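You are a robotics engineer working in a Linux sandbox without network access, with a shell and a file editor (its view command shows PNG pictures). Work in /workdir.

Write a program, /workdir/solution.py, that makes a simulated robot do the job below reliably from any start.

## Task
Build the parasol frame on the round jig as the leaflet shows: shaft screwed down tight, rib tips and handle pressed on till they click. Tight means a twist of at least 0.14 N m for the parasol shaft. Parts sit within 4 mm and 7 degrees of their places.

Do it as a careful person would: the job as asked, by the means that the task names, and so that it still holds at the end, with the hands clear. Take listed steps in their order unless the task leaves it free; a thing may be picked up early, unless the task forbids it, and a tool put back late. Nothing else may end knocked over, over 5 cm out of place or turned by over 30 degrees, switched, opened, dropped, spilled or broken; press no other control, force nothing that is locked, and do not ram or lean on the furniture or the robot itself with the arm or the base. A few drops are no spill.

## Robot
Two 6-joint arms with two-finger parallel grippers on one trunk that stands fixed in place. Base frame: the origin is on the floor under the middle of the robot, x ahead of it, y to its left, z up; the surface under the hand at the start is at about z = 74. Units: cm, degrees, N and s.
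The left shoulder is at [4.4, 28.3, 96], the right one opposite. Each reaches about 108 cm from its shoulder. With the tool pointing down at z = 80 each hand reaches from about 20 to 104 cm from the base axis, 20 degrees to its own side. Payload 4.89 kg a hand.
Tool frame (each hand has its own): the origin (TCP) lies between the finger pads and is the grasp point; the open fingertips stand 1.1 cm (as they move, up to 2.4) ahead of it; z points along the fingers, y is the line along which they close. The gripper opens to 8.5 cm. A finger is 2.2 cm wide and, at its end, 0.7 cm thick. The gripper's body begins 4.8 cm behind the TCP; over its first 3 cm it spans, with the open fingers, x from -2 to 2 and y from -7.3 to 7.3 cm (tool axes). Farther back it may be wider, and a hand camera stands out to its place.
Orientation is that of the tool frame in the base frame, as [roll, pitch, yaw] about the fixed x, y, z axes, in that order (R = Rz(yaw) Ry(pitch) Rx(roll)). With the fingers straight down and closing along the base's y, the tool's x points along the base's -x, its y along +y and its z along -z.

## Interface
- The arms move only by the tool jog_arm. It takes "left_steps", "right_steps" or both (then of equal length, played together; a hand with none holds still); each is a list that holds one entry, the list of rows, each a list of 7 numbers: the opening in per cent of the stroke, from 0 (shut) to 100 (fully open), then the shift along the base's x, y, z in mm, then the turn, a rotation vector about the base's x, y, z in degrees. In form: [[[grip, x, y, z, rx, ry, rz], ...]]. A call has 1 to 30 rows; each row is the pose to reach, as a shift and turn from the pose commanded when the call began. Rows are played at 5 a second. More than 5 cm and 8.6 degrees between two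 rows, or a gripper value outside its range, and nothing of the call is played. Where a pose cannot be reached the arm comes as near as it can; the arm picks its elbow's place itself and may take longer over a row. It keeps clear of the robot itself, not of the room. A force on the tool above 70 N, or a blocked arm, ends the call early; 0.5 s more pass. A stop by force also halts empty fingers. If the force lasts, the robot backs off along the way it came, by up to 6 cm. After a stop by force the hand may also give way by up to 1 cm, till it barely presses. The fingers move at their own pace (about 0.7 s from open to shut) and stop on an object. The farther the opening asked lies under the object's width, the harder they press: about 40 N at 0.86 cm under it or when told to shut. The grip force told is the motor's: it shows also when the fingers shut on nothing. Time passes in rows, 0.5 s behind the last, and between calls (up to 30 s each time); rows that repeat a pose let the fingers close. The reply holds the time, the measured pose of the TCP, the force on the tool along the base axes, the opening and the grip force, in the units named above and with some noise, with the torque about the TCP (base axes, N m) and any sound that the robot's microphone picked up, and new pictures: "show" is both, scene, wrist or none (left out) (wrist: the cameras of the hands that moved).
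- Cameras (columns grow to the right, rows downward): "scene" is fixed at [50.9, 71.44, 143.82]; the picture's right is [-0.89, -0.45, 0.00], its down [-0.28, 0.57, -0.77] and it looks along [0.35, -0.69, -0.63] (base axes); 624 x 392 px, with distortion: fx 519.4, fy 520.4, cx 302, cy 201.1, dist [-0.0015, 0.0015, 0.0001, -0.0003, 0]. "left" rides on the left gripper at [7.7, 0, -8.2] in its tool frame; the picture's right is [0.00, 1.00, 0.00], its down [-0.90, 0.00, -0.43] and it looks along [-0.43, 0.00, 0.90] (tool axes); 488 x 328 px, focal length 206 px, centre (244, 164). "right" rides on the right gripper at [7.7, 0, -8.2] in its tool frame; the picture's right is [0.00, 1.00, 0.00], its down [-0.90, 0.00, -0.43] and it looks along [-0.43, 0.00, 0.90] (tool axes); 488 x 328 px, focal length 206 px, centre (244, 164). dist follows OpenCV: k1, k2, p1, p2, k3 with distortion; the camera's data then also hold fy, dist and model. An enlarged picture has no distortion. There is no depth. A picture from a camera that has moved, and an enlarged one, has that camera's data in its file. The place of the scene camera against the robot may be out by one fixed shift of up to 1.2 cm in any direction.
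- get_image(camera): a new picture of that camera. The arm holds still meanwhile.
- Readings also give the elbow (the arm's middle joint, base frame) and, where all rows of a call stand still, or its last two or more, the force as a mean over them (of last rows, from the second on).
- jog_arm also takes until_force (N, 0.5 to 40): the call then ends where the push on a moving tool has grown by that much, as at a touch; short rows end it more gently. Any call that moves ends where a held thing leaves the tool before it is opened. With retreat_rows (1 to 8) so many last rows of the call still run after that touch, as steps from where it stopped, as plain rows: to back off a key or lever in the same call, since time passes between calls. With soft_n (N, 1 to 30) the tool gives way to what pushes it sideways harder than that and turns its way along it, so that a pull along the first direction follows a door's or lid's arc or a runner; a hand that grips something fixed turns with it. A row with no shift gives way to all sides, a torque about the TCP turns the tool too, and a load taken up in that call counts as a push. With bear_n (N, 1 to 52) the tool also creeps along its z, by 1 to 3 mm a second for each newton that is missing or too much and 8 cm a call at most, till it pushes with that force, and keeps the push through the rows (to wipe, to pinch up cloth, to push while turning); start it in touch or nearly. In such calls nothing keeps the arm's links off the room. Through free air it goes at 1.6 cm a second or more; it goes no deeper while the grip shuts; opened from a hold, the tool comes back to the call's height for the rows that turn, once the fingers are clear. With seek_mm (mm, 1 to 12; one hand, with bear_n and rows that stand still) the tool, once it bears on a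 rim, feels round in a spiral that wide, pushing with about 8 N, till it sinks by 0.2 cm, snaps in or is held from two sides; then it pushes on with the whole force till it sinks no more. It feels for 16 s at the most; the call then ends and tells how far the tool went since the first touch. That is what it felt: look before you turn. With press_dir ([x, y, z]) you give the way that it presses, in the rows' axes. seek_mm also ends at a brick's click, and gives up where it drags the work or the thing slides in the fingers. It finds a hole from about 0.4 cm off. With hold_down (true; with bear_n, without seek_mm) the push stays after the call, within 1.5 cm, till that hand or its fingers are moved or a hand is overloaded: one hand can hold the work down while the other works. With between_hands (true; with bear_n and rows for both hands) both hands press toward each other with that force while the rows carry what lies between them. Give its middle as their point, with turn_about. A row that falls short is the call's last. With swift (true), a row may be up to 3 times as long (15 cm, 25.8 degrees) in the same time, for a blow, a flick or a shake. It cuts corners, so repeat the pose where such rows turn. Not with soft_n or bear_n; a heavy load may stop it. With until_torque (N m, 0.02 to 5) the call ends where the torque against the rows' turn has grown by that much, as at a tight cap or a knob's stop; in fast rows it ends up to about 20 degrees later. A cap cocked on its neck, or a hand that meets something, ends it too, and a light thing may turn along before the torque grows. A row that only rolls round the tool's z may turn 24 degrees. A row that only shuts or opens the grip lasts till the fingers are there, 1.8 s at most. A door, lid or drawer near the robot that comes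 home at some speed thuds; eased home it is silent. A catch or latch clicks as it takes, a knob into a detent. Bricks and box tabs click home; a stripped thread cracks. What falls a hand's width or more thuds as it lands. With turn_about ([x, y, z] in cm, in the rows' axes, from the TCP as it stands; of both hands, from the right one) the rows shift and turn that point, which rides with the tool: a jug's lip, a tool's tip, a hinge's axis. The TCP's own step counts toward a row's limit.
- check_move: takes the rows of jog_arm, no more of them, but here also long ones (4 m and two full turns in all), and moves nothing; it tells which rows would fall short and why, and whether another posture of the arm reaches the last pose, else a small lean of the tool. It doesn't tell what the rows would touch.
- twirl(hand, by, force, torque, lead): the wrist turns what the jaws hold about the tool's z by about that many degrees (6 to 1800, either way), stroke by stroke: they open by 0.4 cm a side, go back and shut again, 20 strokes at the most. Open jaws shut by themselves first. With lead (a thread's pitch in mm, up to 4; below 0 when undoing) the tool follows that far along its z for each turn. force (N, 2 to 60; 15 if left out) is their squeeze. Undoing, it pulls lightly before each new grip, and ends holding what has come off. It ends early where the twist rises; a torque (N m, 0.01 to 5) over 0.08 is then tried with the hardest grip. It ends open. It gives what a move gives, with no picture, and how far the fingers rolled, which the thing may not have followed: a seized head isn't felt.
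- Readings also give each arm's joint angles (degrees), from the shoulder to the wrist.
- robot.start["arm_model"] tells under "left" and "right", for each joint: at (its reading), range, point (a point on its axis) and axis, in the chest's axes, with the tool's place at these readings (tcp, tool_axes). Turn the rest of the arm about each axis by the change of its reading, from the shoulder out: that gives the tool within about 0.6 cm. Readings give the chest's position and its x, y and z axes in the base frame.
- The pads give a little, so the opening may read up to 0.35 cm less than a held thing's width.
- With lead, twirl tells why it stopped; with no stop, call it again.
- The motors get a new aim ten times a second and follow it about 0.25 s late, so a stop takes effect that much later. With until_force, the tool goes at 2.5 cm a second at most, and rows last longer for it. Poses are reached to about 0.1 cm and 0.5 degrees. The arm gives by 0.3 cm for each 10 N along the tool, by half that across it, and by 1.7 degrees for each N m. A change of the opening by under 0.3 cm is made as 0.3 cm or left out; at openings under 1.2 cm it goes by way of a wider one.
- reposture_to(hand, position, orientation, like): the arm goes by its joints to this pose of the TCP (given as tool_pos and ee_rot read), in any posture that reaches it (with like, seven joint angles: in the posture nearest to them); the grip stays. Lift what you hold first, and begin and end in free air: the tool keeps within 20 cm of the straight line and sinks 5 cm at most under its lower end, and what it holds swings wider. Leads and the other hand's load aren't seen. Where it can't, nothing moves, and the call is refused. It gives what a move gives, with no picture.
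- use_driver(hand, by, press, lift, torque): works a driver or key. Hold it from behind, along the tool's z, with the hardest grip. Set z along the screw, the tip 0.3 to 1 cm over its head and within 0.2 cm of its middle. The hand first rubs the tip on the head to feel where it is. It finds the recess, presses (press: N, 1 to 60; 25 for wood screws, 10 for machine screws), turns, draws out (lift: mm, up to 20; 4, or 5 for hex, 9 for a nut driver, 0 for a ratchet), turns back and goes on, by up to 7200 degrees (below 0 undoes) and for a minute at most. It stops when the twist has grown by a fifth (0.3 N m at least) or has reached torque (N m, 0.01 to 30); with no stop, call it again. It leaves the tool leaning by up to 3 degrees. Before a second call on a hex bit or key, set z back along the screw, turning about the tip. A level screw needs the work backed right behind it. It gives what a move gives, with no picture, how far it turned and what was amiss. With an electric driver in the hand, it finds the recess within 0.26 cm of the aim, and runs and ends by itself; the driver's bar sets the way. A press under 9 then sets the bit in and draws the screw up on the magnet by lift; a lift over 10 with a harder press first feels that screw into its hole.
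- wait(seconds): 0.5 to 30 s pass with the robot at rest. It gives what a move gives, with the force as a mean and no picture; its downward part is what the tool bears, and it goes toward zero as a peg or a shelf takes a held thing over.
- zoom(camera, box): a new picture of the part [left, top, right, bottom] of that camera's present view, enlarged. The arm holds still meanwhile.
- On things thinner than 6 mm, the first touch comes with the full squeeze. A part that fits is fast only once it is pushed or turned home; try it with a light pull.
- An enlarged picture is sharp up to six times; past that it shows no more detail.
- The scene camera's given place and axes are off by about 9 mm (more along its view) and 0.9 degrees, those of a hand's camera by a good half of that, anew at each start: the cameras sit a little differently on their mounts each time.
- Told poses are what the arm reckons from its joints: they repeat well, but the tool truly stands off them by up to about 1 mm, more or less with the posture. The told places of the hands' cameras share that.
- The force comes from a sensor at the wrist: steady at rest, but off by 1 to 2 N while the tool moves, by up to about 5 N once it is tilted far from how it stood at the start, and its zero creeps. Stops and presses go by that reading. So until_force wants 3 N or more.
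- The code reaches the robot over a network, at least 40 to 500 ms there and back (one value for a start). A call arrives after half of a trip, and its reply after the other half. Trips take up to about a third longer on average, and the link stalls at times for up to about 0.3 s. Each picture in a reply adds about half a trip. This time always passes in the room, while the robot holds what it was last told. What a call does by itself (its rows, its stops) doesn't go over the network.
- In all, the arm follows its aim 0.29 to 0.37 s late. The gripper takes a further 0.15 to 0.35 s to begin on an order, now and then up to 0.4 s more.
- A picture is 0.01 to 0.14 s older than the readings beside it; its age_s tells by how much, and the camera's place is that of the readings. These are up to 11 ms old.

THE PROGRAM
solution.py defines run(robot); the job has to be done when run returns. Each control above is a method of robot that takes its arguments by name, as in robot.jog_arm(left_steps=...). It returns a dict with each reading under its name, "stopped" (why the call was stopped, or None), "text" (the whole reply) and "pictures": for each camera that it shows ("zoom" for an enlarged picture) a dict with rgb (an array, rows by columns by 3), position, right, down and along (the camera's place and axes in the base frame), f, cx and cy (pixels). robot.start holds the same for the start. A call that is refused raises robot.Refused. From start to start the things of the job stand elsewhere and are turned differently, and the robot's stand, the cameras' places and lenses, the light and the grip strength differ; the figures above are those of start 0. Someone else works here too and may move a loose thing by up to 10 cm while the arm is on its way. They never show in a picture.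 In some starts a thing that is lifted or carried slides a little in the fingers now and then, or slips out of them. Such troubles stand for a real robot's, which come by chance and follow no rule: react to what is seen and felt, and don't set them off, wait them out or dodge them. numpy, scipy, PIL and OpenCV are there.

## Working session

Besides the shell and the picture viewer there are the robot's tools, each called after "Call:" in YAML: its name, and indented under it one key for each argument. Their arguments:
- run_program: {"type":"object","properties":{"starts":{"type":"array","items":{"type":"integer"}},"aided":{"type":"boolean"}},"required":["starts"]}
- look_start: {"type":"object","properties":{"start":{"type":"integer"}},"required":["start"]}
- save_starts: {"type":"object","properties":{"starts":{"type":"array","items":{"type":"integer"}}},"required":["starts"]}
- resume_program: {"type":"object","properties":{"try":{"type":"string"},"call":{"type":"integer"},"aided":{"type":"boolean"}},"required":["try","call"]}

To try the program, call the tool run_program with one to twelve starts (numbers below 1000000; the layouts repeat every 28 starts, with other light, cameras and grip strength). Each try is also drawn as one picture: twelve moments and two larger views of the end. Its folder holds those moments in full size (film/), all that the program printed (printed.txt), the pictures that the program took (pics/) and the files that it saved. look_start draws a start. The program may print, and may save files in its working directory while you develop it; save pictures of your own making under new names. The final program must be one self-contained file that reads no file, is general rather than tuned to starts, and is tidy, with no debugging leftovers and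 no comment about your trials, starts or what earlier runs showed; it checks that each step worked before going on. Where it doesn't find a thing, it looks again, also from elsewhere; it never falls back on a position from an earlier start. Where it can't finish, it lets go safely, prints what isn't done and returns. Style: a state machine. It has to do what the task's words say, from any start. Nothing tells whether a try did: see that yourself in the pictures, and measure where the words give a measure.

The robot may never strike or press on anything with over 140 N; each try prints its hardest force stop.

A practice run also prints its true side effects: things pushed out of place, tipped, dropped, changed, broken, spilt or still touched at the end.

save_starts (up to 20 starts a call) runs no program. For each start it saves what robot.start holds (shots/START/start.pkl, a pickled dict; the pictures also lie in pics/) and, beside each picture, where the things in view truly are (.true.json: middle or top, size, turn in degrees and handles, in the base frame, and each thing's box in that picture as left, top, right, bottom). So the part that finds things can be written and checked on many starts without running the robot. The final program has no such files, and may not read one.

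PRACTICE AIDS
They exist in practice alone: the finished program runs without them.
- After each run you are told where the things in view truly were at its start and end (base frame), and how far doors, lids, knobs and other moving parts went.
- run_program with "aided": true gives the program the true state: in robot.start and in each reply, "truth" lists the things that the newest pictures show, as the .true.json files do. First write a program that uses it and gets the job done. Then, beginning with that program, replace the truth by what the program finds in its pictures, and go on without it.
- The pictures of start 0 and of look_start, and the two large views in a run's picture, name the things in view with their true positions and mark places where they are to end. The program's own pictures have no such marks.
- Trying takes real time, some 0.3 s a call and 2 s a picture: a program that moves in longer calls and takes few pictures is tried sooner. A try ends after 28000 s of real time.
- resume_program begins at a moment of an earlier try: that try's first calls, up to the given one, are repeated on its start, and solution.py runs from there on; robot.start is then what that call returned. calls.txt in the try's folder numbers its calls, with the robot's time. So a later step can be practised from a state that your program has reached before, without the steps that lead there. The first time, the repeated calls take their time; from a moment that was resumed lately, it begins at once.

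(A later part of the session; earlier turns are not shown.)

```bash
cd /workdir && cat tools/tr; grep -n "STATE\|^==\|Trouble" runs/030_start81/trace.txt | head -150; wc runs/030_start81/trace.txt
```

```text
#!/bin/bash
# tr RUN from to : trace lines between call numbers
python3 - "$@" <<'P'
import sys,re,glob
run,a,b=sys.argv[1],int(sys.argv[2]),int(sys.argv[3]); n=0; mode=sys.argv[4] if len(sys.argv)>4 else ''
for l in open(glob.glob(f'/workdir/runs/{run}/trace.txt')[0]):
    m=re.match(r'     (\d+) ',l) or re.match(r'[A-Z_]+ call (\d+)',l)
    if m: n=int(m.group(1))
    if a<=n<=b:
        if 's' in mode and (l.startswith('     ') or l.startswith('PLAN') or 'fit jig' in l): continue
        if 'm' not in mode: l=re.sub(r' M \[.*?\]','',l)
        l=re.sub(r'  +',' ',l.rstrip()).replace(',','').replace('0.','.') if 0 else re.sub(r'(?<![\d])0\.','.',re.sub(r'  +',' ',l.rstrip()).replace(',',''))
        print(l[:150])
P
  874  9983 53447 runs/030_start81/trace.txt
```

View /workdir/runs/030_start81/film.png

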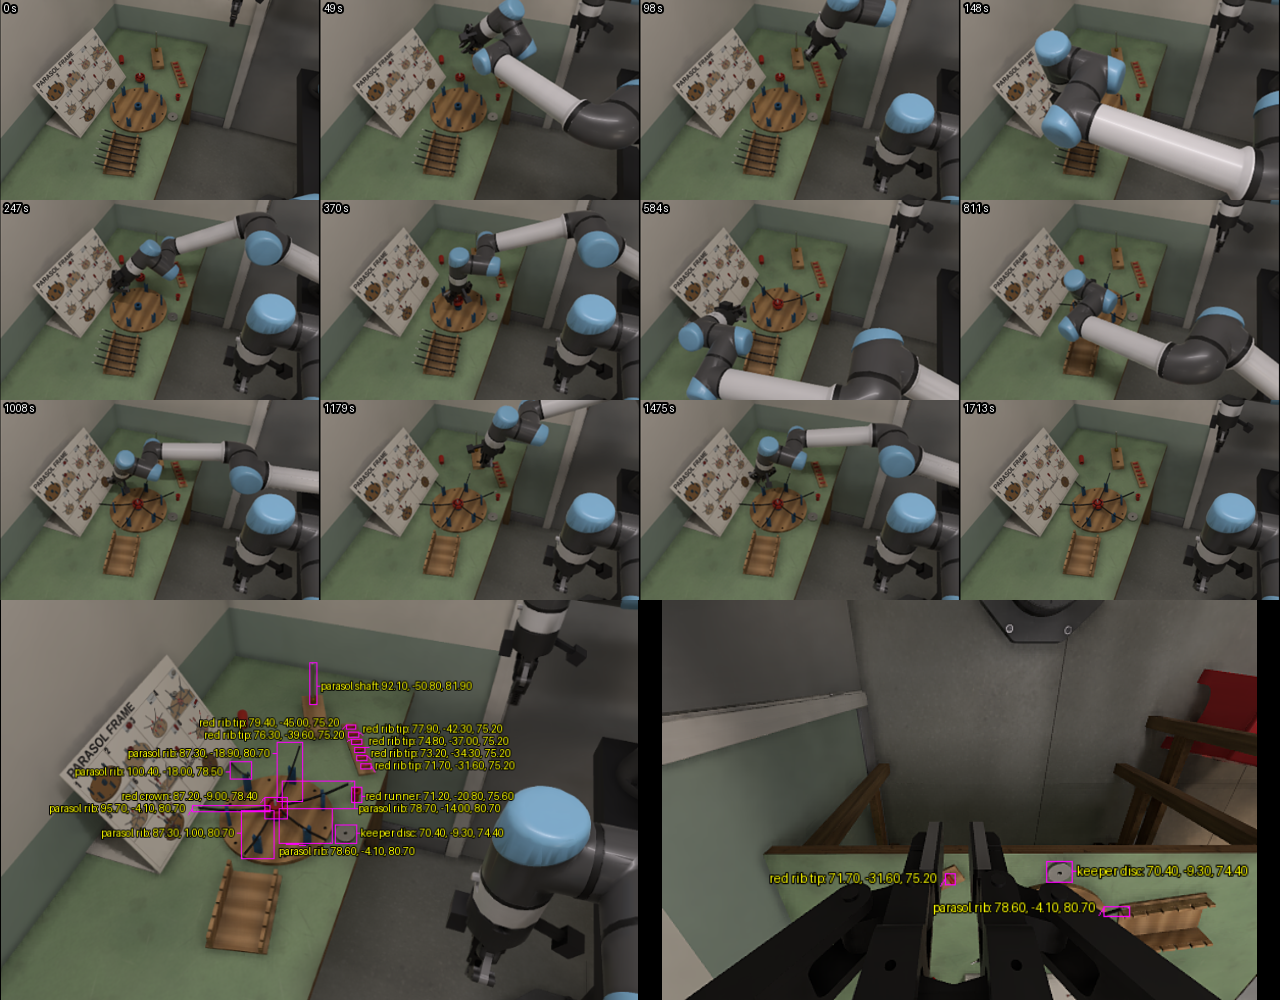

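```bash
cd /workdir && tools/tr 030_start81 0 700 s | cut -c1-140 | head -170
```

```text
ORIENT call 0 t .0
SURVEY call 45 t 123.6
MAKE_ROOM call 84 t 211.8
SURVEY call 91 t 261.5
 leg right crown w 5.2 c .0 lean 10.0 10.0 [ 93.37 -27.54 73.97] [87.23 -8.99 75.58]
PICK call 121 t 315.1
 fit crown sup .85 seen 1.00 d [ .03 -.05 .1 .1 -.08 -.06]
 fit crown sup .85 seen 1.00 d [-.01 -.01 .03 .03 -.06 -5.96]
 fit crown sup .85 seen 1.00 d [ -.01 -.01 .03 .01 -.08 -11.94]
 fit crown sup .65 seen 1.00 d [-.02 -.01 .03 .03 -.03 2.5 ]
 fit crown sup .67 seen 1.00 d [-.02 -.01 .03 .03 -.04 1.48]
 fit crown sup .66 seen 1.00 d [-.02 -.01 .03 .01 -.04 -1.19]
 fit crown sup .67 seen 1.00 d [-.02 -. .03 .01 -.05 -.13]
 fit crown sup .70 seen 1.00 d [-.02 -. .03 .03 -.05 4.9 ]
 fit crown sup .71 seen 1.00 d [-.02 . .03 .03 -.06 5.7 ]
 fit crown sup .86 seen 1.00 d [-.02 . .03 .02 -.06 5.79]
HOVER call 127 t 358.4
INSERT call 127 t 358.4
 fit crown sup .79 seen 1.30 d [ .01 -. -.04 .25 -.15 .11]
 fit crown sup .80 seen 1.28 d [ .01 -. -.09 .29 -.22 .19]
 fit crown sup .80 seen 1.28 d [ .01 .01 -.04 .23 -.17 .16]
 hold d [ .01 -. -.04 .25 -.15 .11]
CHECK call 136 t 388.6
 fit crown sup .94 seen 1.48 d [-.04 -.01 -.06 .65 .18 .36]
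 leg left rib w .4 c 0 lean 20.0 20.0 [76.39 22.54 75.38] [85.69 -9.88 77.83]
PICK call 140 t 392.7
 fit rib sup .93 seen .75 d [-.04 -.05 -. -.01 -. -.05]
HOVER call 150 t 422.7
 fit rib sup .92 seen 1.11 d [-. . . .04 .06 .04]
 fit rib sup .93 seen 1.11 d [-. -. -.03 .08 .06 .04]
 fit rib sup .92 seen 1.11 d [-. -. -. .06 . .02]
 hold d [-. . . .04 .06 .04]
INSERT call 158 t 451.1
 fit rib sup .79 seen .84 d [-. .02 . .02 .01 -.01]
 fit crown sup .94 seen 1.17 d [-.01 .02 . -. .14 .53]
 fit rib sup .79 seen .84 d [-.02 .02 . .03 .03 -.01]
 fit rib sup .79 seen .84 d [-.02 .01 -.02 .04 .01 -. ]
 hold d [-. .02 . .02 .01 -.01]
CHECK call 168 t 480.6
 fit rib sup .80 seen 1.68 d [ .03 .01 .02 .46 -.12 -.01]
 leg right rib w .4 c 0 lean 20.0 20.0 [78.26 13.34 75.36] [88.77 -9.88 77.82]
PICK call 172 t 484.4
 fit rib sup .96 seen .78 d [ .37 -.02 . .02 . .03]
HOVER call 180 t 509.4
 fit rib sup .89 seen 1.29 d [ . -.01 -.03 .02 -.39 .04]
 fit rib sup .90 seen 1.31 d [-.32 -.01 -.02 .06 .01 .07]
 fit rib sup .90 seen 1.32 d [-.03 . . .07 .01 .01]
 hold d [ . -.01 -.03 .02 -.39 .04]
INSERT call 185 t 530.3
 fit rib sup .91 seen 1.16 d [-.01 . .02 -. -.19 .05]
 fit crown sup .92 seen 1.10 d [ .02 .02 -.01 -.14 -.19 -.07]
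 fit rib sup .91 seen 1.17 d [-.06 .01 .05 .02 -.11 .06]
 fit rib sup .91 seen 1.17 d [-.05 .02 . .02 .1 . ]
 hold d [-.01 . .02 -. -.19 .05]
 fit rib sup .89 seen 1.16 d [-.03 .02 .18 -.03 1.96 .01]
 fit crown sup .89 seen .85 d [ . -.04 .01 .09 -.1 -.18]
 fit rib sup .91 seen 1.19 d [-.32 .02 .22 .05 2.61 -.03]
 fit rib sup .91 seen 1.19 d [-.05 .02 . .04 .09 -.01]
 hold d [-.32 .02 .22 .05 2.61 -.03]
CHECK call 203 t 574.6
 fit rib sup .92 seen 1.77 d [ .02 -.01 -.01 -.16 -.07 .02]
 leg left rib w .4 c 0 lean 10.0 10.0 [77.64 16.37 75.34] [85.69 -8.1 77.83]
PICK call 207 t 578.2
 fit rib sup .97 seen .57 d [-.07 -.01 -. -.01 . -.17]
HOVER call 213 t 596.4
 fit rib sup .92 seen 1.39 d [-. -.01 .02 -.05 .22 .01]
 fit rib sup .93 seen 1.39 d [ .05 -.01 -.01 -.07 .23 -.04]
 fit rib sup .92 seen 1.39 d [ . -.01 -. -.07 -.01 -. ]
 hold d [-. -.01 .02 -.05 .22 .01]
INSERT call 217 t 612.4
 fit rib sup .89 seen .83 d [ . -.03 . -.01 .15 .01]
 fit crown sup .80 seen .56 d [-.01 . .01 .18 .01 .14]
 fit rib sup .89 seen .83 d [ .01 -.04 -.01 -.04 .16 .05]
 fit rib sup .86 seen .86 d [-.02 -.01 -.03 -.02 -.01 .01]
 hold d [ . -.03 . -.01 .15 .01]
CHECK call 223 t 631.2
 fit rib sup .81 seen 1.76 d [.01 . .02 .19 .19 .13]
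 leg right rib w .4 c 0 lean 20.0 20.0 [78.86 10.36 75.39] [88.77 -8.1 77.83]
PICK call 227 t 634.9
 fit rib sup .94 seen .84 d [ .03 -.06 -. . . .12]
HOVER call 234 t 654.7
 fit rib sup .90 seen 1.32 d [ . -. -.02 .01 -.15 .05]
 fit rib sup .89 seen 1.32 d [ . -.01 -.1 .03 -.16 .06]
 fit rib sup .90 seen 1.32 d [-. -. -.01 .03 . .01]
 hold d [ . -. -.02 .01 -.15 .05]
INSERT call 239 t 671.3
 fit rib sup .89 seen 1.03 d [-.01 .02 .01 -.02 .21 -.05]
 fit crown sup .81 seen .82 d [ . . -. -.01 . -.78]
 fit rib sup .89 seen 1.03 d [-.02 .02 .01 -.05 .24 -.05]
 fit rib sup .89 seen 1.03 d [ .02 .01 .04 -.05 -.01 -. ]
 hold d [-.01 .02 .01 -.02 .21 -.05]
CHECK call 246 t 692.5
 fit rib sup .90 seen 1.68 d [ .02 -. -.05 .12 .1 .03]
 leg right rib w .4 c 0 lean 10.0 10.0 [79.45 7.35 75.39] [ 87.23 -10.77 77.82]
PICK call 250 t 696.3
 fit rib sup .96 seen .80 d [ .08 -.12 . -. .01 .25]
HOVER call 257 t 714.9
 fit rib sup .92 seen 1.26 d [-. . -.01 -.08 .01 .03]
 fit rib sup .93 seen 1.26 d [-.08 . -.06 -.14 .09 .02]
 fit rib sup .93 seen 1.26 d [-.01 . -. -.13 . -.02]
 hold d [-. . -.01 -.08 .01 .03]
INSERT call 263 t 736.2
 fit rib sup .93 seen .94 d [-. -. -.01 -. .17 .01]
 fit crown sup .88 seen .74 d [ .01 -.01 .01 .25 .15 -.12]
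 fit rib sup .94 seen .95 d [-.07 . -.02 . .29 .02]
 fit rib sup .94 seen .94 d [ .08 .01 .02 . -. -. ]
 hold d [-. -. -.01 -. .17 .01]
CHECK call 272 t 760.9
 fit rib sup .92 seen 1.53 d [-.1 -.01 -.04 -.55 .07 -.12]
 leg left rib w .4 c 0 lean 20.0 20.0 [77. 19.46 75.37] [87.23 -7.21 77.83]
PICK call 276 t 764.7
 fit rib sup .92 seen .76 d [-.04 -.02 -. -. -. -.14]
HOVER call 283 t 784.8
 fit rib sup .97 seen 1.12 d [.01 .01 .01 .01 .07 .06]
 fit rib sup .97 seen 1.12 d [.05 .01 .05 .03 .05 .07]
 fit rib sup .97 seen 1.12 d [ . .01 . .04 -. .01]
 hold d [.01 .01 .01 .01 .07 .06]
INSERT call 288 t 802.7
 fit rib sup .71 seen .92 d [-. .02 .03 .02 .41 -.05]
 fit crown sup .93 seen 1.00 d [-.01 . . .05 -.08 .37]
 fit rib sup .71 seen .91 d [ .06 .02 .04 .05 .41 -.09]
 fit rib sup .72 seen .91 d [ .01 -. -.04 .04 .01 -.02]
 hold d [-. .02 .03 .02 .41 -.05]
CHECK call 294 t 821.5
 fit rib sup .81 seen 1.68 d [ .02 . .02 .42 -.26 -.02]
SURVEY call 298 t 825.3
 found rib None
 !! a rib is not in sight
RECOVER call 329 t 881.8
SURVEY call 329 t 881.8
 found rib (array([101.36 -19.03 77.69]) 'stray' np.float64(39.0))
 leg right rib w .4 c 2.4 lean 31.0 31.0 [ 96.11 -13.61 80.48] [ 96.11 -13.61 80.48]
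PICK call 370 t 966.6
 fit rib sup .77 seen .58 d [ .71 -.25 .6 -.67 .08 .86]
 leg right rib w .4 c 3.4 lean 31.0 31.0 [ 96.57 -14.45 80.49] [ 96.57 -14.45 80.49]
PICK call 372 t 1001.3
 fit rib sup .69 seen .89 d [ .29 .15 .23 .63 . -.76]
 !! the fingers closed to .00 cm on the rib which is .4 cm wide
RECOVER call 377 t 1011.0
SURVEY call 378 t 1013.5
 found rib (array([102.38 -20.01 76.93]) 'stray' np.float64(37.0))
 leg right rib w .4 c 1.2 lean 16.0 50.0 [ 97.03 -14.49 79.3 ] [88.77 -9.88 77.82]
PICK call 419 t 1084.9
 fit rib sup .86 seen .86 d [-.21 -.01 -.15 -. -.01 -.06]
 !! the rib does not come free
RECOVER call 426 t 1128.9
SURVEY call 426 t 1128.9
 found rib (array([102.51 -20.15 76.84]) 'stray' np.float64(37.0))
 leg right rib w .4 c 1.2 lean 17.0 50.0 [ 97.18 -14.58 79.16] [88.77 -9.88 77.82]
PICK call 469 t 1199.3
 fit rib sup .82 seen .85 d [ .12 -.02 .09 -. -.01 -.05]
 !! the rib does not come free
RECOVER call 476 t 1245.0
SURVEY call 476 t 1245.0
 found rib (array([101.26 -17.99 76.73]) 'stray' np.float64(126.0))
 leg right rib w .4 c .4 lean 58.0 58.0 [ 95.95 -13. 80.14] [ 95.95 -13. 80.14]
PICK call 518 t 1319.5
 fit rib sup .44 seen .88 d [ .09 -.31 .37 .92 2.81 2.1 ]
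 !! the rib is not where it was seen
RECOVER call 522 t 1361.3
SURVEY call 522 t 1361.3
 found rib (array([102.13 -19.97 77.14]) 'stray' np.float64(38.0))
 leg right rib w .4 c 3.0 lean 24.0 24.0 [ 96.89 -14.4 79.63] [ 96.89 -14.4 79.63]
PICK call 566 t 1439.5
 fit rib sup .82 seen .70 d [-.35 -.06 -.27 -.13 .02 .11]
 !! the rib does not come free
RECOVER call 573 t 1485.5
SURVEY call 573 t 1485.5
 found rib (array([102.27 -19.23 76.35]) 'stray' np.float64(128.0))
 leg right rib w .4 c .4 lean 52.0 52.0 [ 96.7 -15.06 80.38] [ 96.7 -15.06 80.38]
```

```bash
cd /workdir && tools/tr 030_start81 185 207 m | cut -c1-170; echo ......; tools/tr 030_start81 370 378 m; echo ....; tools/tr 030_start81 419 427 m; echo ...; tools/tr 030_start81 469 477 m; ls runs/030_start81/pics | wc -l; ls runs/030_start81/film
```

```text
 185 zoom left pic 66
 fit rib sup .89 seen 1.29 d [ . -.01 -.03 .02 -.39 .04]
 fit rib sup .90 seen 1.31 d [-.32 -.01 -.02 .06 .01 .07]
 fit rib sup .90 seen 1.32 d [-.03 . . .07 .01 .01]
 hold d [ . -.01 -.03 .02 -.39 .04]
INSERT call 185 t 530.3
 186 l 26 [42.01 29.97 106.0] F [.5 -.3 .0] M [.07 .08 -.01] w 1.27 .1
 187 r 6 uf [92.58 -12.08 82.13] F [1.6 .2 .5] M [.0 .25 -.03] w .41 42.1
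 188 zoom right pic 67
 189 l 28 [92.92 5.43 90.02] F [1.1 .0 -3.9] M [-.5 .02 -.17] w 1.27 .0
 190 zoom left pic 68
 fit rib sup .91 seen 1.16 d [-.01 . .02 -. -.19 .05]
 fit jig sup .84 seen .29 d [-. . -. . -. -.]
 fit crown sup .92 seen 1.10 d [ .02 .02 -.01 -.14 -.19 -.07]
 fit rib sup .91 seen 1.17 d [-.06 .01 .05 .02 -.11 .06]
 fit rib sup .91 seen 1.17 d [-.05 .02 . .02 .1 . ]
 hold d [-.01 . .02 -. -.19 .05]
 191 r 21 uf [92.57 -12.11 81.28] F [.9 .1 .4] M [.01 .14 -.01] w .41 41.4 stopped in row 12 (right hand): the force on the tool changed by as mu
 192 r 4 uf [92.56 -12.09 82.07] F [1.3 -.1 -.5] M [.0 .18 -.04] w .41 41.5
 193 r 3 [92.6 -12.03 82.15] F [1.1 -.2 -.2] M [.02 .15 -.03] w .41 41.8
 194 r 21 uf [92.63 -12.0 81.23] F [1.4 .1 .1] M [-.01 .2 -.02] w .41 41.9 stopped in row 12 (right hand): the force on the tool changed by as mu
 195 r 4 uf [92.58 -12.0 82.1] F [.8 -.1 -.5] M [.01 .11 -.02] w .41 42.1
 196 r 3 [92.59 -12.12 82.1] F [1.2 .3 -.4] M [-.05 .16 -.04] w .41 41.3
 197 r 21 uf [92.51 -12.15 81.14] F [1.5 -.3 1.0] M [.05 .22 -.01] w .41 42.3 stopped in row 13 (right hand): the force on the tool changed by as mu
 198 r 4 uf [92.5 -12.16 82.12] F [1.3 .2 -.3] M [-.04 .17 -.04] w .41 41.8
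 199 zoom right pic 69
 200 l 14 [93.25 12.13 95.9] F [1.2 .1 -3.7] M [-.46 .01 -.2] w 1.27 .0
 201 zoom left pic 70
 fit rib sup .89 seen 1.16 d [-.03 .02 .18 -.03 1.96 .01]
 fit jig sup .92 seen .26 d [ . . -. . . .]
 fit crown sup .89 seen .85 d [ . -.04 .01 .09 -.1 -.18]
 fit rib sup .91 seen 1.19 d [-.32 .02 .22 .05 2.61 -.03]
 fit rib sup .91 seen 1.19 d [-.05 .02 . .04 .09 -.01]
 hold d [-.32 .02 .22 .05 2.61 -.03]
 202 r 3 [92.95 -12.2 82.09] F [1.1 .2 -.1] M [-.05 .15 -.04] w .41 41.4
 203 r 21 uf [92.87 -12.24 80.23] F [1.3 .1 1.2] M [.02 .28 -.06] w .41 41.4 stopped in row 20 (right hand): the force on the tool changed by as mu
CHECK call 203 t 574.6
 204 r 3 [92.87 -12.24 80.24] F [1.7 .0 .6] M [.02 .25 -.03] w 1.27 .1
 205 r 7 [91.51 -11.45 84.11] F [1.7 .5 .0] M [-.06 .23 -.07] w 1.27 .1
 206 zoom left pic 71
 207 zoom right pic 72
 fit rib sup .92 seen 1.77 d [ .02 -.01 -.01 -.16 -.07 .02]
PLAN call 207 t 578.2
 leg left rib w .4 c 0 lean 10.0 10.0 [77.64 16.37 75.34] [85.69 -8.1 77.83]
PICK call 207 t 578.2
......
 370 zoom right pic 144
 found rib (array([101.36 -19.03 77.69]) 'stray' np.float64(39.0))
PLAN call 370 t 966.6
 leg right rib w .4 c 2.4 lean 31.0 31.0 [ 96.11 -13.61 80.48] [ 96.11 -13.61 80.48]
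PICK call 370 t 966.6
 371 r 19 [98.73 -16.49 82.88] F [1.1 -.8 .2] M [.1 .14 .01] w 1.27 .0
 372 zoom right pic 145
 fit rib sup .77 seen .58 d [ .71 -.25 .6 -.67 .08 .86]
PLAN call 372 t 1001.3
 leg right rib w .4 c 3.4 lean 31.0 31.0 [ 96.57 -14.45 80.49] [ 96.57 -14.45 80.49]
PICK call 372 t 1001.3
 373 r 6 [99.48 -17.46 83.04] F [1.3 .3 -.1] M [-.05 .17 -.06] w 1.27 .0
 374 zoom right pic 146
 fit rib sup .69 seen .89 d [ .29 .15 .23 .63 . -.76]
 375 r 12 uf [101.29 -19.12 79.38] F [1.2 .1 .5] M [.0 .19 -.04] w 1.27 .0
 376 r 3 [101.29 -19.15 79.43] F [1.5 -1.6 1.6] M [-.01 .2 -.04] w .0 35.2
 377 r 3 [101.27 -19.14 79.36] F [1.3 .1 -.2] M [-.04 .16 -.06] w 1.27 .0
 !! the fingers closed to .00 cm on the rib which is .4 cm wide
RECOVER call 377 t 1011.0
 378 r 9 uf [100.72 -18.58 82.26] F [1.4 -.3 -.3] M [.02 .17 -.04] w 1.27 .0
SURVEY call 378 t 1013.5
....
 419 zoom right pic 172
 found rib (array([102.38 -20.01 76.93]) 'stray' np.float64(37.0))
PLAN call 419 t 1084.9
 leg right rib w .4 c 1.2 lean 16.0 50.0 [ 97.03 -14.49 79.3 ] [88.77 -9.88 77.82]
PICK call 419 t 1084.9
 420 r 15 [99.09 -17.6 83.42] F [.2 -.3 .4] M [.03 .04 .02] w 1.27 .0
 421 zoom right pic 173
 fit rib sup .86 seen .86 d [-.21 -.01 -.15 -. -.01 -.06]
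 422 r 12 uf [99.92 -17.77 79.32] F [.1 -.1 .9] M [.02 .05 .03] w 1.27 .1
 423 r 3 [99.93 -17.77 79.32] F [2.2 .4 .8] M [.01 .11 -.03] w .41 42.1
 424 r 9 uf [99.83 -17.81 79.36] F [3.9 2.5 1.8] M [-.02 .14 -.16] w .41 42.2 stopped in row 3 (right hand): the force on the tool changed by as muc
 425 r 3 [99.82 -17.79 79.39] F [.5 .3 .3] M [-.05 .08 .01] w 1.27 .0
 426 r 7 [98.65 -17.34 83.45] F [.5 -.2 -.4] M [.01 .05 .0] w 1.27 .2
 !! the rib does not come free
RECOVER call 426 t 1128.9
SURVEY call 426 t 1128.9
 427 r 23 [42.02 -30.01 105.98] F [.1 .0 .4] M [.02 .0 .03] w 1.27 .0
...
 469 zoom right pic 199
 found rib (array([102.51 -20.15 76.84]) 'stray' np.float64(37.0))
PLAN call 469 t 1199.3
 leg right rib w .4 c 1.2 lean 17.0 50.0 [ 97.18 -14.58 79.16] [88.77 -9.88 77.82]
PICK call 469 t 1199.3
 470 r 18 [99.08 -17.8 83.26] F [.2 .2 .4] M [-.04 .04 .03] w 1.27 .0
 471 zoom right pic 200
 fit rib sup .82 seen .85 d [ .12 -.02 .09 -. -.01 -.05]
 472 r 12 uf [100.28 -18.28 79.25] F [.4 .4 .8] M [-.06 .1 .03] w 1.27 .0
 473 r 3 [100.31 -18.26 79.24] F [2.9 1.3 2.6] M [-.07 .08 -.01] w .41 41.9
 474 r 9 uf [100.12 -18.34 79.26] F [7.8 1.2 1.8] M [-.01 .24 -.25] w .43 42.1 stopped in row 3 (right hand): the force on the tool changed by as muc
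 475 r 3 [100.16 -18.3 79.27] F [.3 .2 .1] M [-.04 .05 .04] w 1.27 .1
 476 r 7 [98.88 -17.92 83.28] F [.4 .4 .1] M [-.05 .06 .01] w 1.27 .0
 !! the rib does not come free
RECOVER call 476 t 1245.0
SURVEY call 476 t 1245.0
 477 r 23 [42.0 -30.01 106.01] F [.4 -.2 .4] M [.02 .06 .04] w 1.27 .1
624
00_0s.png
01_49s.png
02_98s.png
03_148s.png
04_247s.png
05_370s.png
06_584s.png
07_811s.png
08_1008s.png
09_1179s.png
10_1475s.png
11_1713s.png
```

```bash
cd /workdir && cat src/j_handling.py
```

```text
# ---------------------------------------------------------------- handling parts

HOVER_HEIGHT = 4.0
THREAD_LEAD = 0.11
SEATED_TWIST = 0.08
NEEDED_TWIST = 0.14
AIMED_TWIST = 0.28
FRAME_LIFT = 2.6
LEAFLET_SHIFT = 2.8
NUDGE = 3.0


@dataclass(eq=False)
class Seat:
    """Where a part belongs: at `offset` in the frame of the part in the `base` seat.

    It meets the base `entry` before it is home, and a light push brings it to within `short` of home.
    A part that clicks is then pushed with `push` at the most. One that catches feels round as far as `seek`;
    it is tried again at places that lie `spacing` apart, and turned either way in steps of `swivel`.
    """
    kind: Kind
    base: object = None
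    offset: np.ndarray = None
    entry: float = 0.0
    short: float = 0.0
    push: float = 0.0
    seek: float = 0.0
    spacing: tuple = (0.08, 0.08, 0)
    swivel: float = 0.0
    part: Thing = None

    @property
    def pose(self):
        return self.base.part.pose @ self.offset

    @property
    def axis(self):
        return self.pose[:3, 2]

    @property
    def place(self):
        return Place(self.pose, (self.entry + 0.7) * self.axis, self)

    def trial(self, attempt, round_number):
        """The pose to aim for at an attempt; each round of attempts goes farther aside."""
        aside = spiral(attempt and attempt + 6 * (round_number % 3), self.spacing)
        return self.pose @ frame(aside) @ turn(Z, self.swivel * ((attempt + 1) // 2) * (-1) ** attempt)

    def height(self, pose):
        return (origin(pose) - origin(self.pose)) @ self.axis

    def guides(self, pose):
        """Whether a part in this pose is in the seat, if only part of the way."""
        return norm(origin(inv(self.pose) @ pose)[:2]) < 0.7 and -0.35 < self.height(pose) < self.entry

    def takes(self, pose, clicked):
        """Whether a part in this pose is in as far as a light push should bring it, and has not slipped past."""
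        least = self.short - 0.6 if self.push and not clicked else -np.inf
        return least < self.height(pose) < max(self.short + 0.35, min(self.entry / 3, 0.8))

    def holds(self, pose, clicked):
        """Whether a part in this pose is home."""
        allowed = 0.35 + self.short if not self.push else 0.35 if clicked else self.short / 2
        return self.guides(pose) and self.height(pose) < allowed and angle_between(pose[:3, 2], self.axis) < 7


def close_up(thing, centre, radius):
    """Some points of a thing, drawn in to within `radius` of a centre."""
    offsets = apply(thing.pose, thing.kind.points[::max(len(thing.kind.points) // 25, 1)]) - centre
    return centre + unit(offsets) * np.minimum(norm(offsets, axis=1, keepdims=True), radius)


def spiral(count, spacing):
    """The count-th of evenly spread points round the origin of the x-y plane."""
    return origin(turn(Z, 137.5 * count) @ shift(np.sqrt(count))) * spacing


def reach_in(arm, target):
    if arm.line(target, step=0.45, until_force=2 * TOUCH):
        raise Trouble(f"the {arm.side} hand met something before it was in place")
    arm.settle(target)


def take(arm, part, grasp, target):
    """Grips a part with the tool at `target`. Close above a surface, the fingers go down to it first."""
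    width = grasp.station.width
    pads = balls(moved(target, hand_solids(width)[:2]))
    gap = gaps(arm.cell.scenery(part), pads[:, :3] - 0.45 * Z, pads[:, 3]).min() + 0.45
    if gap < 0.42:
        reach_in(arm, shift(z=0.45 - gap) @ target)
        arm.line(shift(z=-0.4 - gap) @ target, step=0.07, until_force=TOUCH)
        growth = fingertip(width) - fingertip(width + PLAY)
        if growth > 0.05:
            arm.line(arm.pose @ shift(z=-growth))
    else:
        reach_in(arm, target)
    arm.grip(width - grasp.station.squeeze)
    if not (arm.gripping and -0.5 < arm.width - width < 0.25):
        found = arm.width
        arm.grip(width + PLAY)
        raise Trouble(f"the fingers closed to {found:.2f} cm on the {part.kind.name}, which is {width} cm wide")
    offset, rotation = difference(inv(arm.pose) @ target, frame())
    arm.load, arm.station = part, grasp.station
    arm.hold = frame(offset * [1, 0, 1]) @ turn(Y, rotation[1]) @ inv(grasp.pose)


def check_hold(arm):
    if not arm.gripping:
        raise Trouble(f"the {arm.load.kind.name} has left the fingers")


def same_hold(hold, other):
    return within(inv(hold), inv(other), 1.2, 7)


def draw_out(arm, way):
    stopped = arm.line(frame(way) @ arm.pose, step=0.5, until_force=5 * TOUCH)
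    check_hold(arm)
    if stopped:
        name = arm.load.kind.name
        let_go(arm)
        raise Trouble(f"the {name} does not come free")


def let_go(arm):
    """Opens the fingers and draws them back."""
    arm.load = arm.offer = None
    arm.grip(max(arm.width, arm.station.width) + PLAY)
    arm.line(arm.pose @ shift(z=-APPROACH), step=0.9)


def measure_hold(arm, views, marks=(), trust=0.04):
    """Finds how the part sits in the fingers and how the marks stand. A hold that has not changed gains by `trust`."""
    part, pivot = arm.load, arm.pose @ shift(z=1.5)

    def fit(pose, slack=SLID, credit=0.0, others=()):
        guesses = [Guess(part.kind, pose, slack, pivot, arm.cell.scenery(part))]
        for mark in others:
            kind = OUTER_RIB if mark.kind is RIB else mark.kind
            guesses.append(Guess(kind, mark.pose, kind.wobble, mark.pose, arm.cell.scenery(mark)))
        refine(guesses, views, 0.5, drift=0.1)
        return guesses[0].rating + credit - angle_between(pose[:3, 2], part.pose[:3, 2]) / 2500, guesses

    fits = [fit(part.pose, HELD_FAST, trust, marks), fit(part.pose, SLID, 0, marks)]
    poses = [part.pose @ about(part.kind.middle, turn(X, angle)) @ lookalike
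             for angle in (0, 180) for lookalike in (frame(), *part.kind.lookalikes)]
    if fits[1][1][0].support < 0.7:
        poses += [pivot @ shift(x, 0, z) @ turn(Y, pitch) @ inv(pivot) @ part.pose
                  for x, z in ((0, 0), (-0.9, 0), (0.9, 0), (0, 0.9))
                  for pitch in (-45, -32, -20, -10, 0, 10, 20, 32, 45)]
        poses += [part.pose @ shift(z=-sag) for sag in np.arange(0.8, part.kind.radius, 0.8)]
    fits.append(fit(max(map(fit, poses), key=itemgetter(0))[1][0].pose, SLID, -0.03, marks))
    held, *guesses = max(fits, key=itemgetter(0))[1]
    if held.support < 0.42:
        raise Trouble(f"the {part.kind.name} is not seen in the fingers")
    arm.hold = inv(arm.pose) @ part.kind.spun_like(held.pose, part.pose)
    for mark, guess in zip(marks, guesses):
        if mark.kind is not JIG and guess.support > 0.4:
            mark.pose = guess.pose
    part.pose = arm.pose @ arm.hold


def inspect_hold(arm):
    """Looks at the held part with both hand cameras, to find how it sits in the fingers."""
    part = arm.load
    check_hold(arm)
    points = close_up(part, part.middle, 10)
    points = np.vstack([points, points - 2 * Z])
    own = arm.picture(points)
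    avoid = [unit(part.middle - origin(own.pose)), arm.pose[:3, 0], arm.pose[:3, 2]]
    measure_hold(arm, [own, arm.other.watch(points, arm.cell.scenery(part) + arm.solids, avoid)])


def feel_in(arm, seat, target):
    """Leads the held part into its seat, for which the tool is at `target`; tells whether it went in."""
    for height in sorted({max(seat.entry - 1.5, 0), 0.8 * (seat.entry > 4), 0}, reverse=True):
        if arm.line(frame((height - 0.3) * seat.axis) @ target, step=0.12, until_force=TOUCH + 1):
            break
    if seat.seek and arm.gripping and not seat.takes(arm.load.pose, arm.cell.clicks):
        arm.jog([arm.pose] * 3, bear_n=2 * TOUCH, seek_mm=10 * seat.seek, press_dir=(-seat.axis).tolist())
    check_hold(arm)
    return seat.takes(arm.load.pose, arm.cell.clicks)


def press_home(arm, seat):
    """Pushes the held part on, a little at a time, till it has clicked and bears on its seat."""
    start, rest = arm.pose, arm.force
    push = depth = 0.0
    while push < (3 * TOUCH if arm.cell.clicks else seat.push) and depth < seat.short + 0.9:
        if arm.line(frame(-(depth + 0.15) * seat.axis) @ start):
            break
        push, depth = (arm.force - rest) @ seat.axis, (origin(start) - origin(arm.pose)) @ seat.axis
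    for _ in range(3):
        if (push := (arm.force - rest) @ seat.axis) > TOUCH:
            arm.line(frame(0.018 * push * seat.axis) @ arm.pose)


def back_off(arm):
    """Draws the hand a little away from whatever it is close to."""
    solids = arm.cell.obstacles(arm)
    if arm.room(arm.joints[None], solids)[0] > 0.6:
        return
    back = -arm.pose[:3, 2]
    ways = unit(np.vstack([back, back + Z, ESCAPES]))
    poses = frame(ways[:, None] * np.linspace(0.5, 3, 6)[:, None]) @ arm.pose
    rooms = np.array([arm.room(joints, solids) if np.isfinite(joints).all() else np.full(6, -np.inf)
                      for joints in inverse(arm.sign, poses)])
    merits = rooms.mean(1) + 10 * np.minimum(rooms.min(1), 0) + 3 * (np.arange(len(ways)) < 3)
    arm.line(poses[np.argmax(merits), -1], step=0.45, until_force=3 * TOUCH)


def plan_shove(arm, thing, point, way, distance):
    """The cost and the first and last tool pose of the best stroke that slides a thing along a way.

    The fingertips start just before a point on or over the thing, with their lowest corner at its height.
    """
    tips = apply(ATTITUDES, corners((-1.1, 1.1), (-0.9, 0.9), [0]))
    offsets = tips[..., 2].min(1, keepdims=True) * Z + ((tips @ way).max(1, keepdims=True) + 0.7) * way
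    tools = frame(point - offsets) @ ATTITUDES @ shift(z=-fingertip(0))
    poses = [tools @ shift(z=-APPROACH)] + [frame(share * (distance + 0.7) * way) @ tools for share in (0, 0.5, 1)]
    joints = inverse(arm.sign, np.array(poses))
    costs = strain(joints).max(0) + np.abs(lean(tools) - 30) / 20
    costs += np.abs(tools[:, :3, 1] @ way) - tools[:, :3, 2] @ way
    order = np.argsort(costs)[:min(np.isfinite(costs).sum(), 600)]
    solids = arm.cell.scenery(thing) + arm.other.parked
    for postures, more in zip(joints, (thing.solids, thing.solids, [], [])):
        if len(order):
            order = order[arm.clearance(postures[order], solids + more, 0) > 0.1]
    for i in order[:10]:
        lengths = np.arange(0, 2, 0.1)
        touching = arm.clearance(inverse(arm.sign, frame(np.outer(lengths, way)) @ tools[i]), thing.solids, 0) < 0
        last = frame((lengths[touching.argmax()] + distance) * way) @ tools[i]
        if (touching.any() or point[2] > thing.heights.max()) and strain(inverse(arm.sign, last)) < 6:
            return costs[i], tools[i], last
    return np.inf, None, None


def shove(cell, thing, strokes, distance, force):
    """Slides a thing with shut fingers, by the first of the strokes (point, way) that a hand can make, if any.

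    From a point over the thing, the fingertips come down on its top and drag it.
    """
    for point, way in strokes:
        plans = [(*plan_shove(arm, thing, point, way, distance), arm) for arm in cell.arms]
        cost, first, last, arm = min(plans, key=itemgetter(0))
        if np.isfinite(cost):
            arm.other.park()
            arm.opening = 0
            arm.travel(first @ shift(z=-APPROACH))
            reach_in(arm, first)
            if point[2] > thing.heights.max():
                arm.line(shift(z=-1.4) @ first, step=0.07, until_force=TOUCH)
                arm.line(frame(distance * way) @ arm.pose, step=0.15, bear_n=TOUCH, press_dir=(-Z).tolist())
            arm.line(last, step=0.25, until_force=force)
            arm.line(first)
            arm.line(first @ shift(z=-APPROACH))
            thing.pose = frame(distance * way) @ thing.pose
            return True
    return False


def push_back(cell, leaflet):
    """Slides the leaflet backward, with the fingertips low on its middle."""
    strokes = [(apply(leaflet.pose @ SHEET, [0, 0, height]), leaflet.pose[:3, 0]) for height in (2, 5.5)]
    return shove(cell, leaflet, strokes, LEAFLET_SHIFT, 4 * TOUCH)


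def push_free(cell, part):
    """Slides a part a little toward where there is more room to take it."""
    body, solids, rated = carried(part.kind, part.pose), cell.scenery(part), []
    for way, (*centre, radius) in zip(ring(1, 0, 60), cell.random.choice(body[body[:, 3] > 0], 60)):
        path = body[:, :3] + 0.3 * Z + np.multiply.outer([0.5, 1], NUDGE * way)[:, None]
        blocked, goal = -gaps(solids, path, body[:, 3], cap=0).min(), part.middle + NUDGE * way
        room = gaps(solids, goal + np.outer([4, 8], Z), 0, cap=8).sum()
        point = np.append((centre - radius * way)[:2], max(part.heights.min() + 0.17, centre[2] - 0.5))
        if goal[0] > cell.table[0][0] + 4:
            cost = 8 * blocked + 2 * way[0] - room
            rated.append((cost + norm(centre - part.middle) / 4, point, way))
            rated.append((cost + 4, np.append((part.middle + 1.7 * way)[:2], part.heights.max() + 0.7), way))
    return shove(cell, part, [stroke for _, *stroke in sorted(rated, key=itemgetter(0))], NUDGE, 1.5 * TOUCH)


def begin_stroke(cell, shaft, station, least, span, lift=0.0):
    """Puts an open hand round a station of the shaft where it can turn it farthest clockwise, up to `span`.

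    Returns the arm and the tool poses of that stroke.
    """
    angles, best = np.arange(360, -360, -6), (-np.inf, None, None)
    for arm, tilt in itertools.product(cell.arms, range(-70, 71, 10)):
        grasp = grasp_pose(station, tilt)
        body = balls(moved(grasp, hand_solids(station.width)[4:]))
        if gaps(SHAFT.solids, body[:, :3], body[:, 3]).min() < 0.7:
            continue
        tools = shaft.pose @ turn(Z, angles) @ grasp
        joints = inverse(arm.sign, np.stack([tools, tools @ shift(z=-APPROACH), shift(z=lift) @ tools]))
        costs = strain(joints).max(0)
        good = costs < 5
        if good.any():
            good[good] = arm.clearance(joints[:2, good], cell.scenery(shaft), station.width + 2 * PLAY).min(0) > 0.3
        good[1:] &= np.abs(np.diff(joints[0], axis=0)).max(1) < 14
        for first in np.flatnonzero(good):
            count = np.argmin(np.r_[good[first:first + span // 6 + 1], False])
            merit = 50 * count / span - costs[first:first + count].mean() - abs(tilt) / 60
            if 6 * count > least and merit > best[0]:
                best = merit, arm, tools[first:first + count]
    if best[1] is None:
        raise Trouble("no hand has room to turn the shaft")
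    _, arm, tools = best
    arm.other.park()
    arm.opening, arm.station = station.width + 2 * PLAY, station
    arm.travel(tools[0] @ shift(z=-APPROACH))
    reach_in(arm, tools[0])
    return arm, tools


def twist_felt(arm, shaft):
    """The torque on the tool about the shaft's axis in N m, as the mean of a few readings."""
    torques = []
    for _ in range(3):
        arm.cell.call("wait", seconds=0.5)
        torques.append(arm.reading("moment") + np.cross(origin(arm.pose) - origin(shaft.pose), arm.force) / 100)
    return np.mean(torques, 0) @ shaft.pose[:3, 2]


def ease_off(arm, shaft):
    """Opens the fingers round the shaft; returns the twist that this takes off it."""
    loaded = twist_felt(arm, shaft)
    arm.grip(arm.station.width + 2 * PLAY)
    return loaded - twist_felt(arm, shaft)


def run_down(cell, shaft):
    """Screws the shaft down by its rod, which slips in the fingers before the thread can come to harm."""
    arm, tools = begin_stroke(cell, shaft, SHAFT.stations[-1], 30, 200)
    turns, firm_strokes = (len(tools) - 1) / 60, 0
    for _ in range(int(10 / turns)):
        arm.grip(0)
        arm.play(frame(np.outer(np.linspace(0, -THREAD_LEAD * turns, len(tools)), Z)) @ tools)
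        firm_strokes = firm_strokes + 1 if ease_off(arm, shaft) > SEATED_TWIST else 0
        if firm_strokes == 2:
            return let_go(arm)
        arm.play(tools[::-1])
    raise Trouble("the shaft turns without seating")


def tighten(cell, shaft):
    """Turns the shaft on by its nut, in small steps; returns the twist that it took."""
    arm, tools = begin_stroke(cell, shaft, Station(shift(z=2.8), 2.0), 30, 60)
    tools = about(origin(shaft.pose), turn(shaft.pose[:3, 2], -np.arange(0, 6 * len(tools) - 5, 3))) @ tools[0]
    for _ in range(5):
        rest = twist_felt(arm, shaft)
        arm.grip(0)
        for step in range(1, len(tools)):
            arm.jog([tools[step]] * 3, tools[step - 1])
            if twist_felt(arm, shaft) - rest > AIMED_TWIST:
                break
        felt = ease_off(arm, shaft)
        if felt > (NEEDED_TWIST + AIMED_TWIST) / 2:
            break
        arm.play(tools[step::-1])
    let_go(arm)
    return felt


def turn_frame(cell, shaft, things):
    """Lifts the frame by its shaft and sets it back one fork farther clockwise; the poses of `things` turn along."""
    arm, tools = begin_stroke(cell, shaft, Station(shift(z=9.2), 1.0), 60, 60, FRAME_LIFT)
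    up = shift(z=FRAME_LIFT)
    arm.grip(0)
    arm.line(up @ tools[0], step=0.3)
    arm.play(up @ tools.repeat(2, axis=0))
    for thing in things:
        thing.pose = about(things[0].middle, turn(Z, -60)) @ thing.pose
    for attempt in range(15):
        target = frame(spiral(attempt, 0.08)) @ tools[-1]
        arm.settle(up @ target)
        arm.line(shift(z=-0.3) @ target, step=0.12, until_force=TOUCH + 2)
        if origin(arm.pose)[2] < origin(target)[2] + 0.7:
            return let_go(arm)
    raise Trouble("the frame does not go back into the jig")
```

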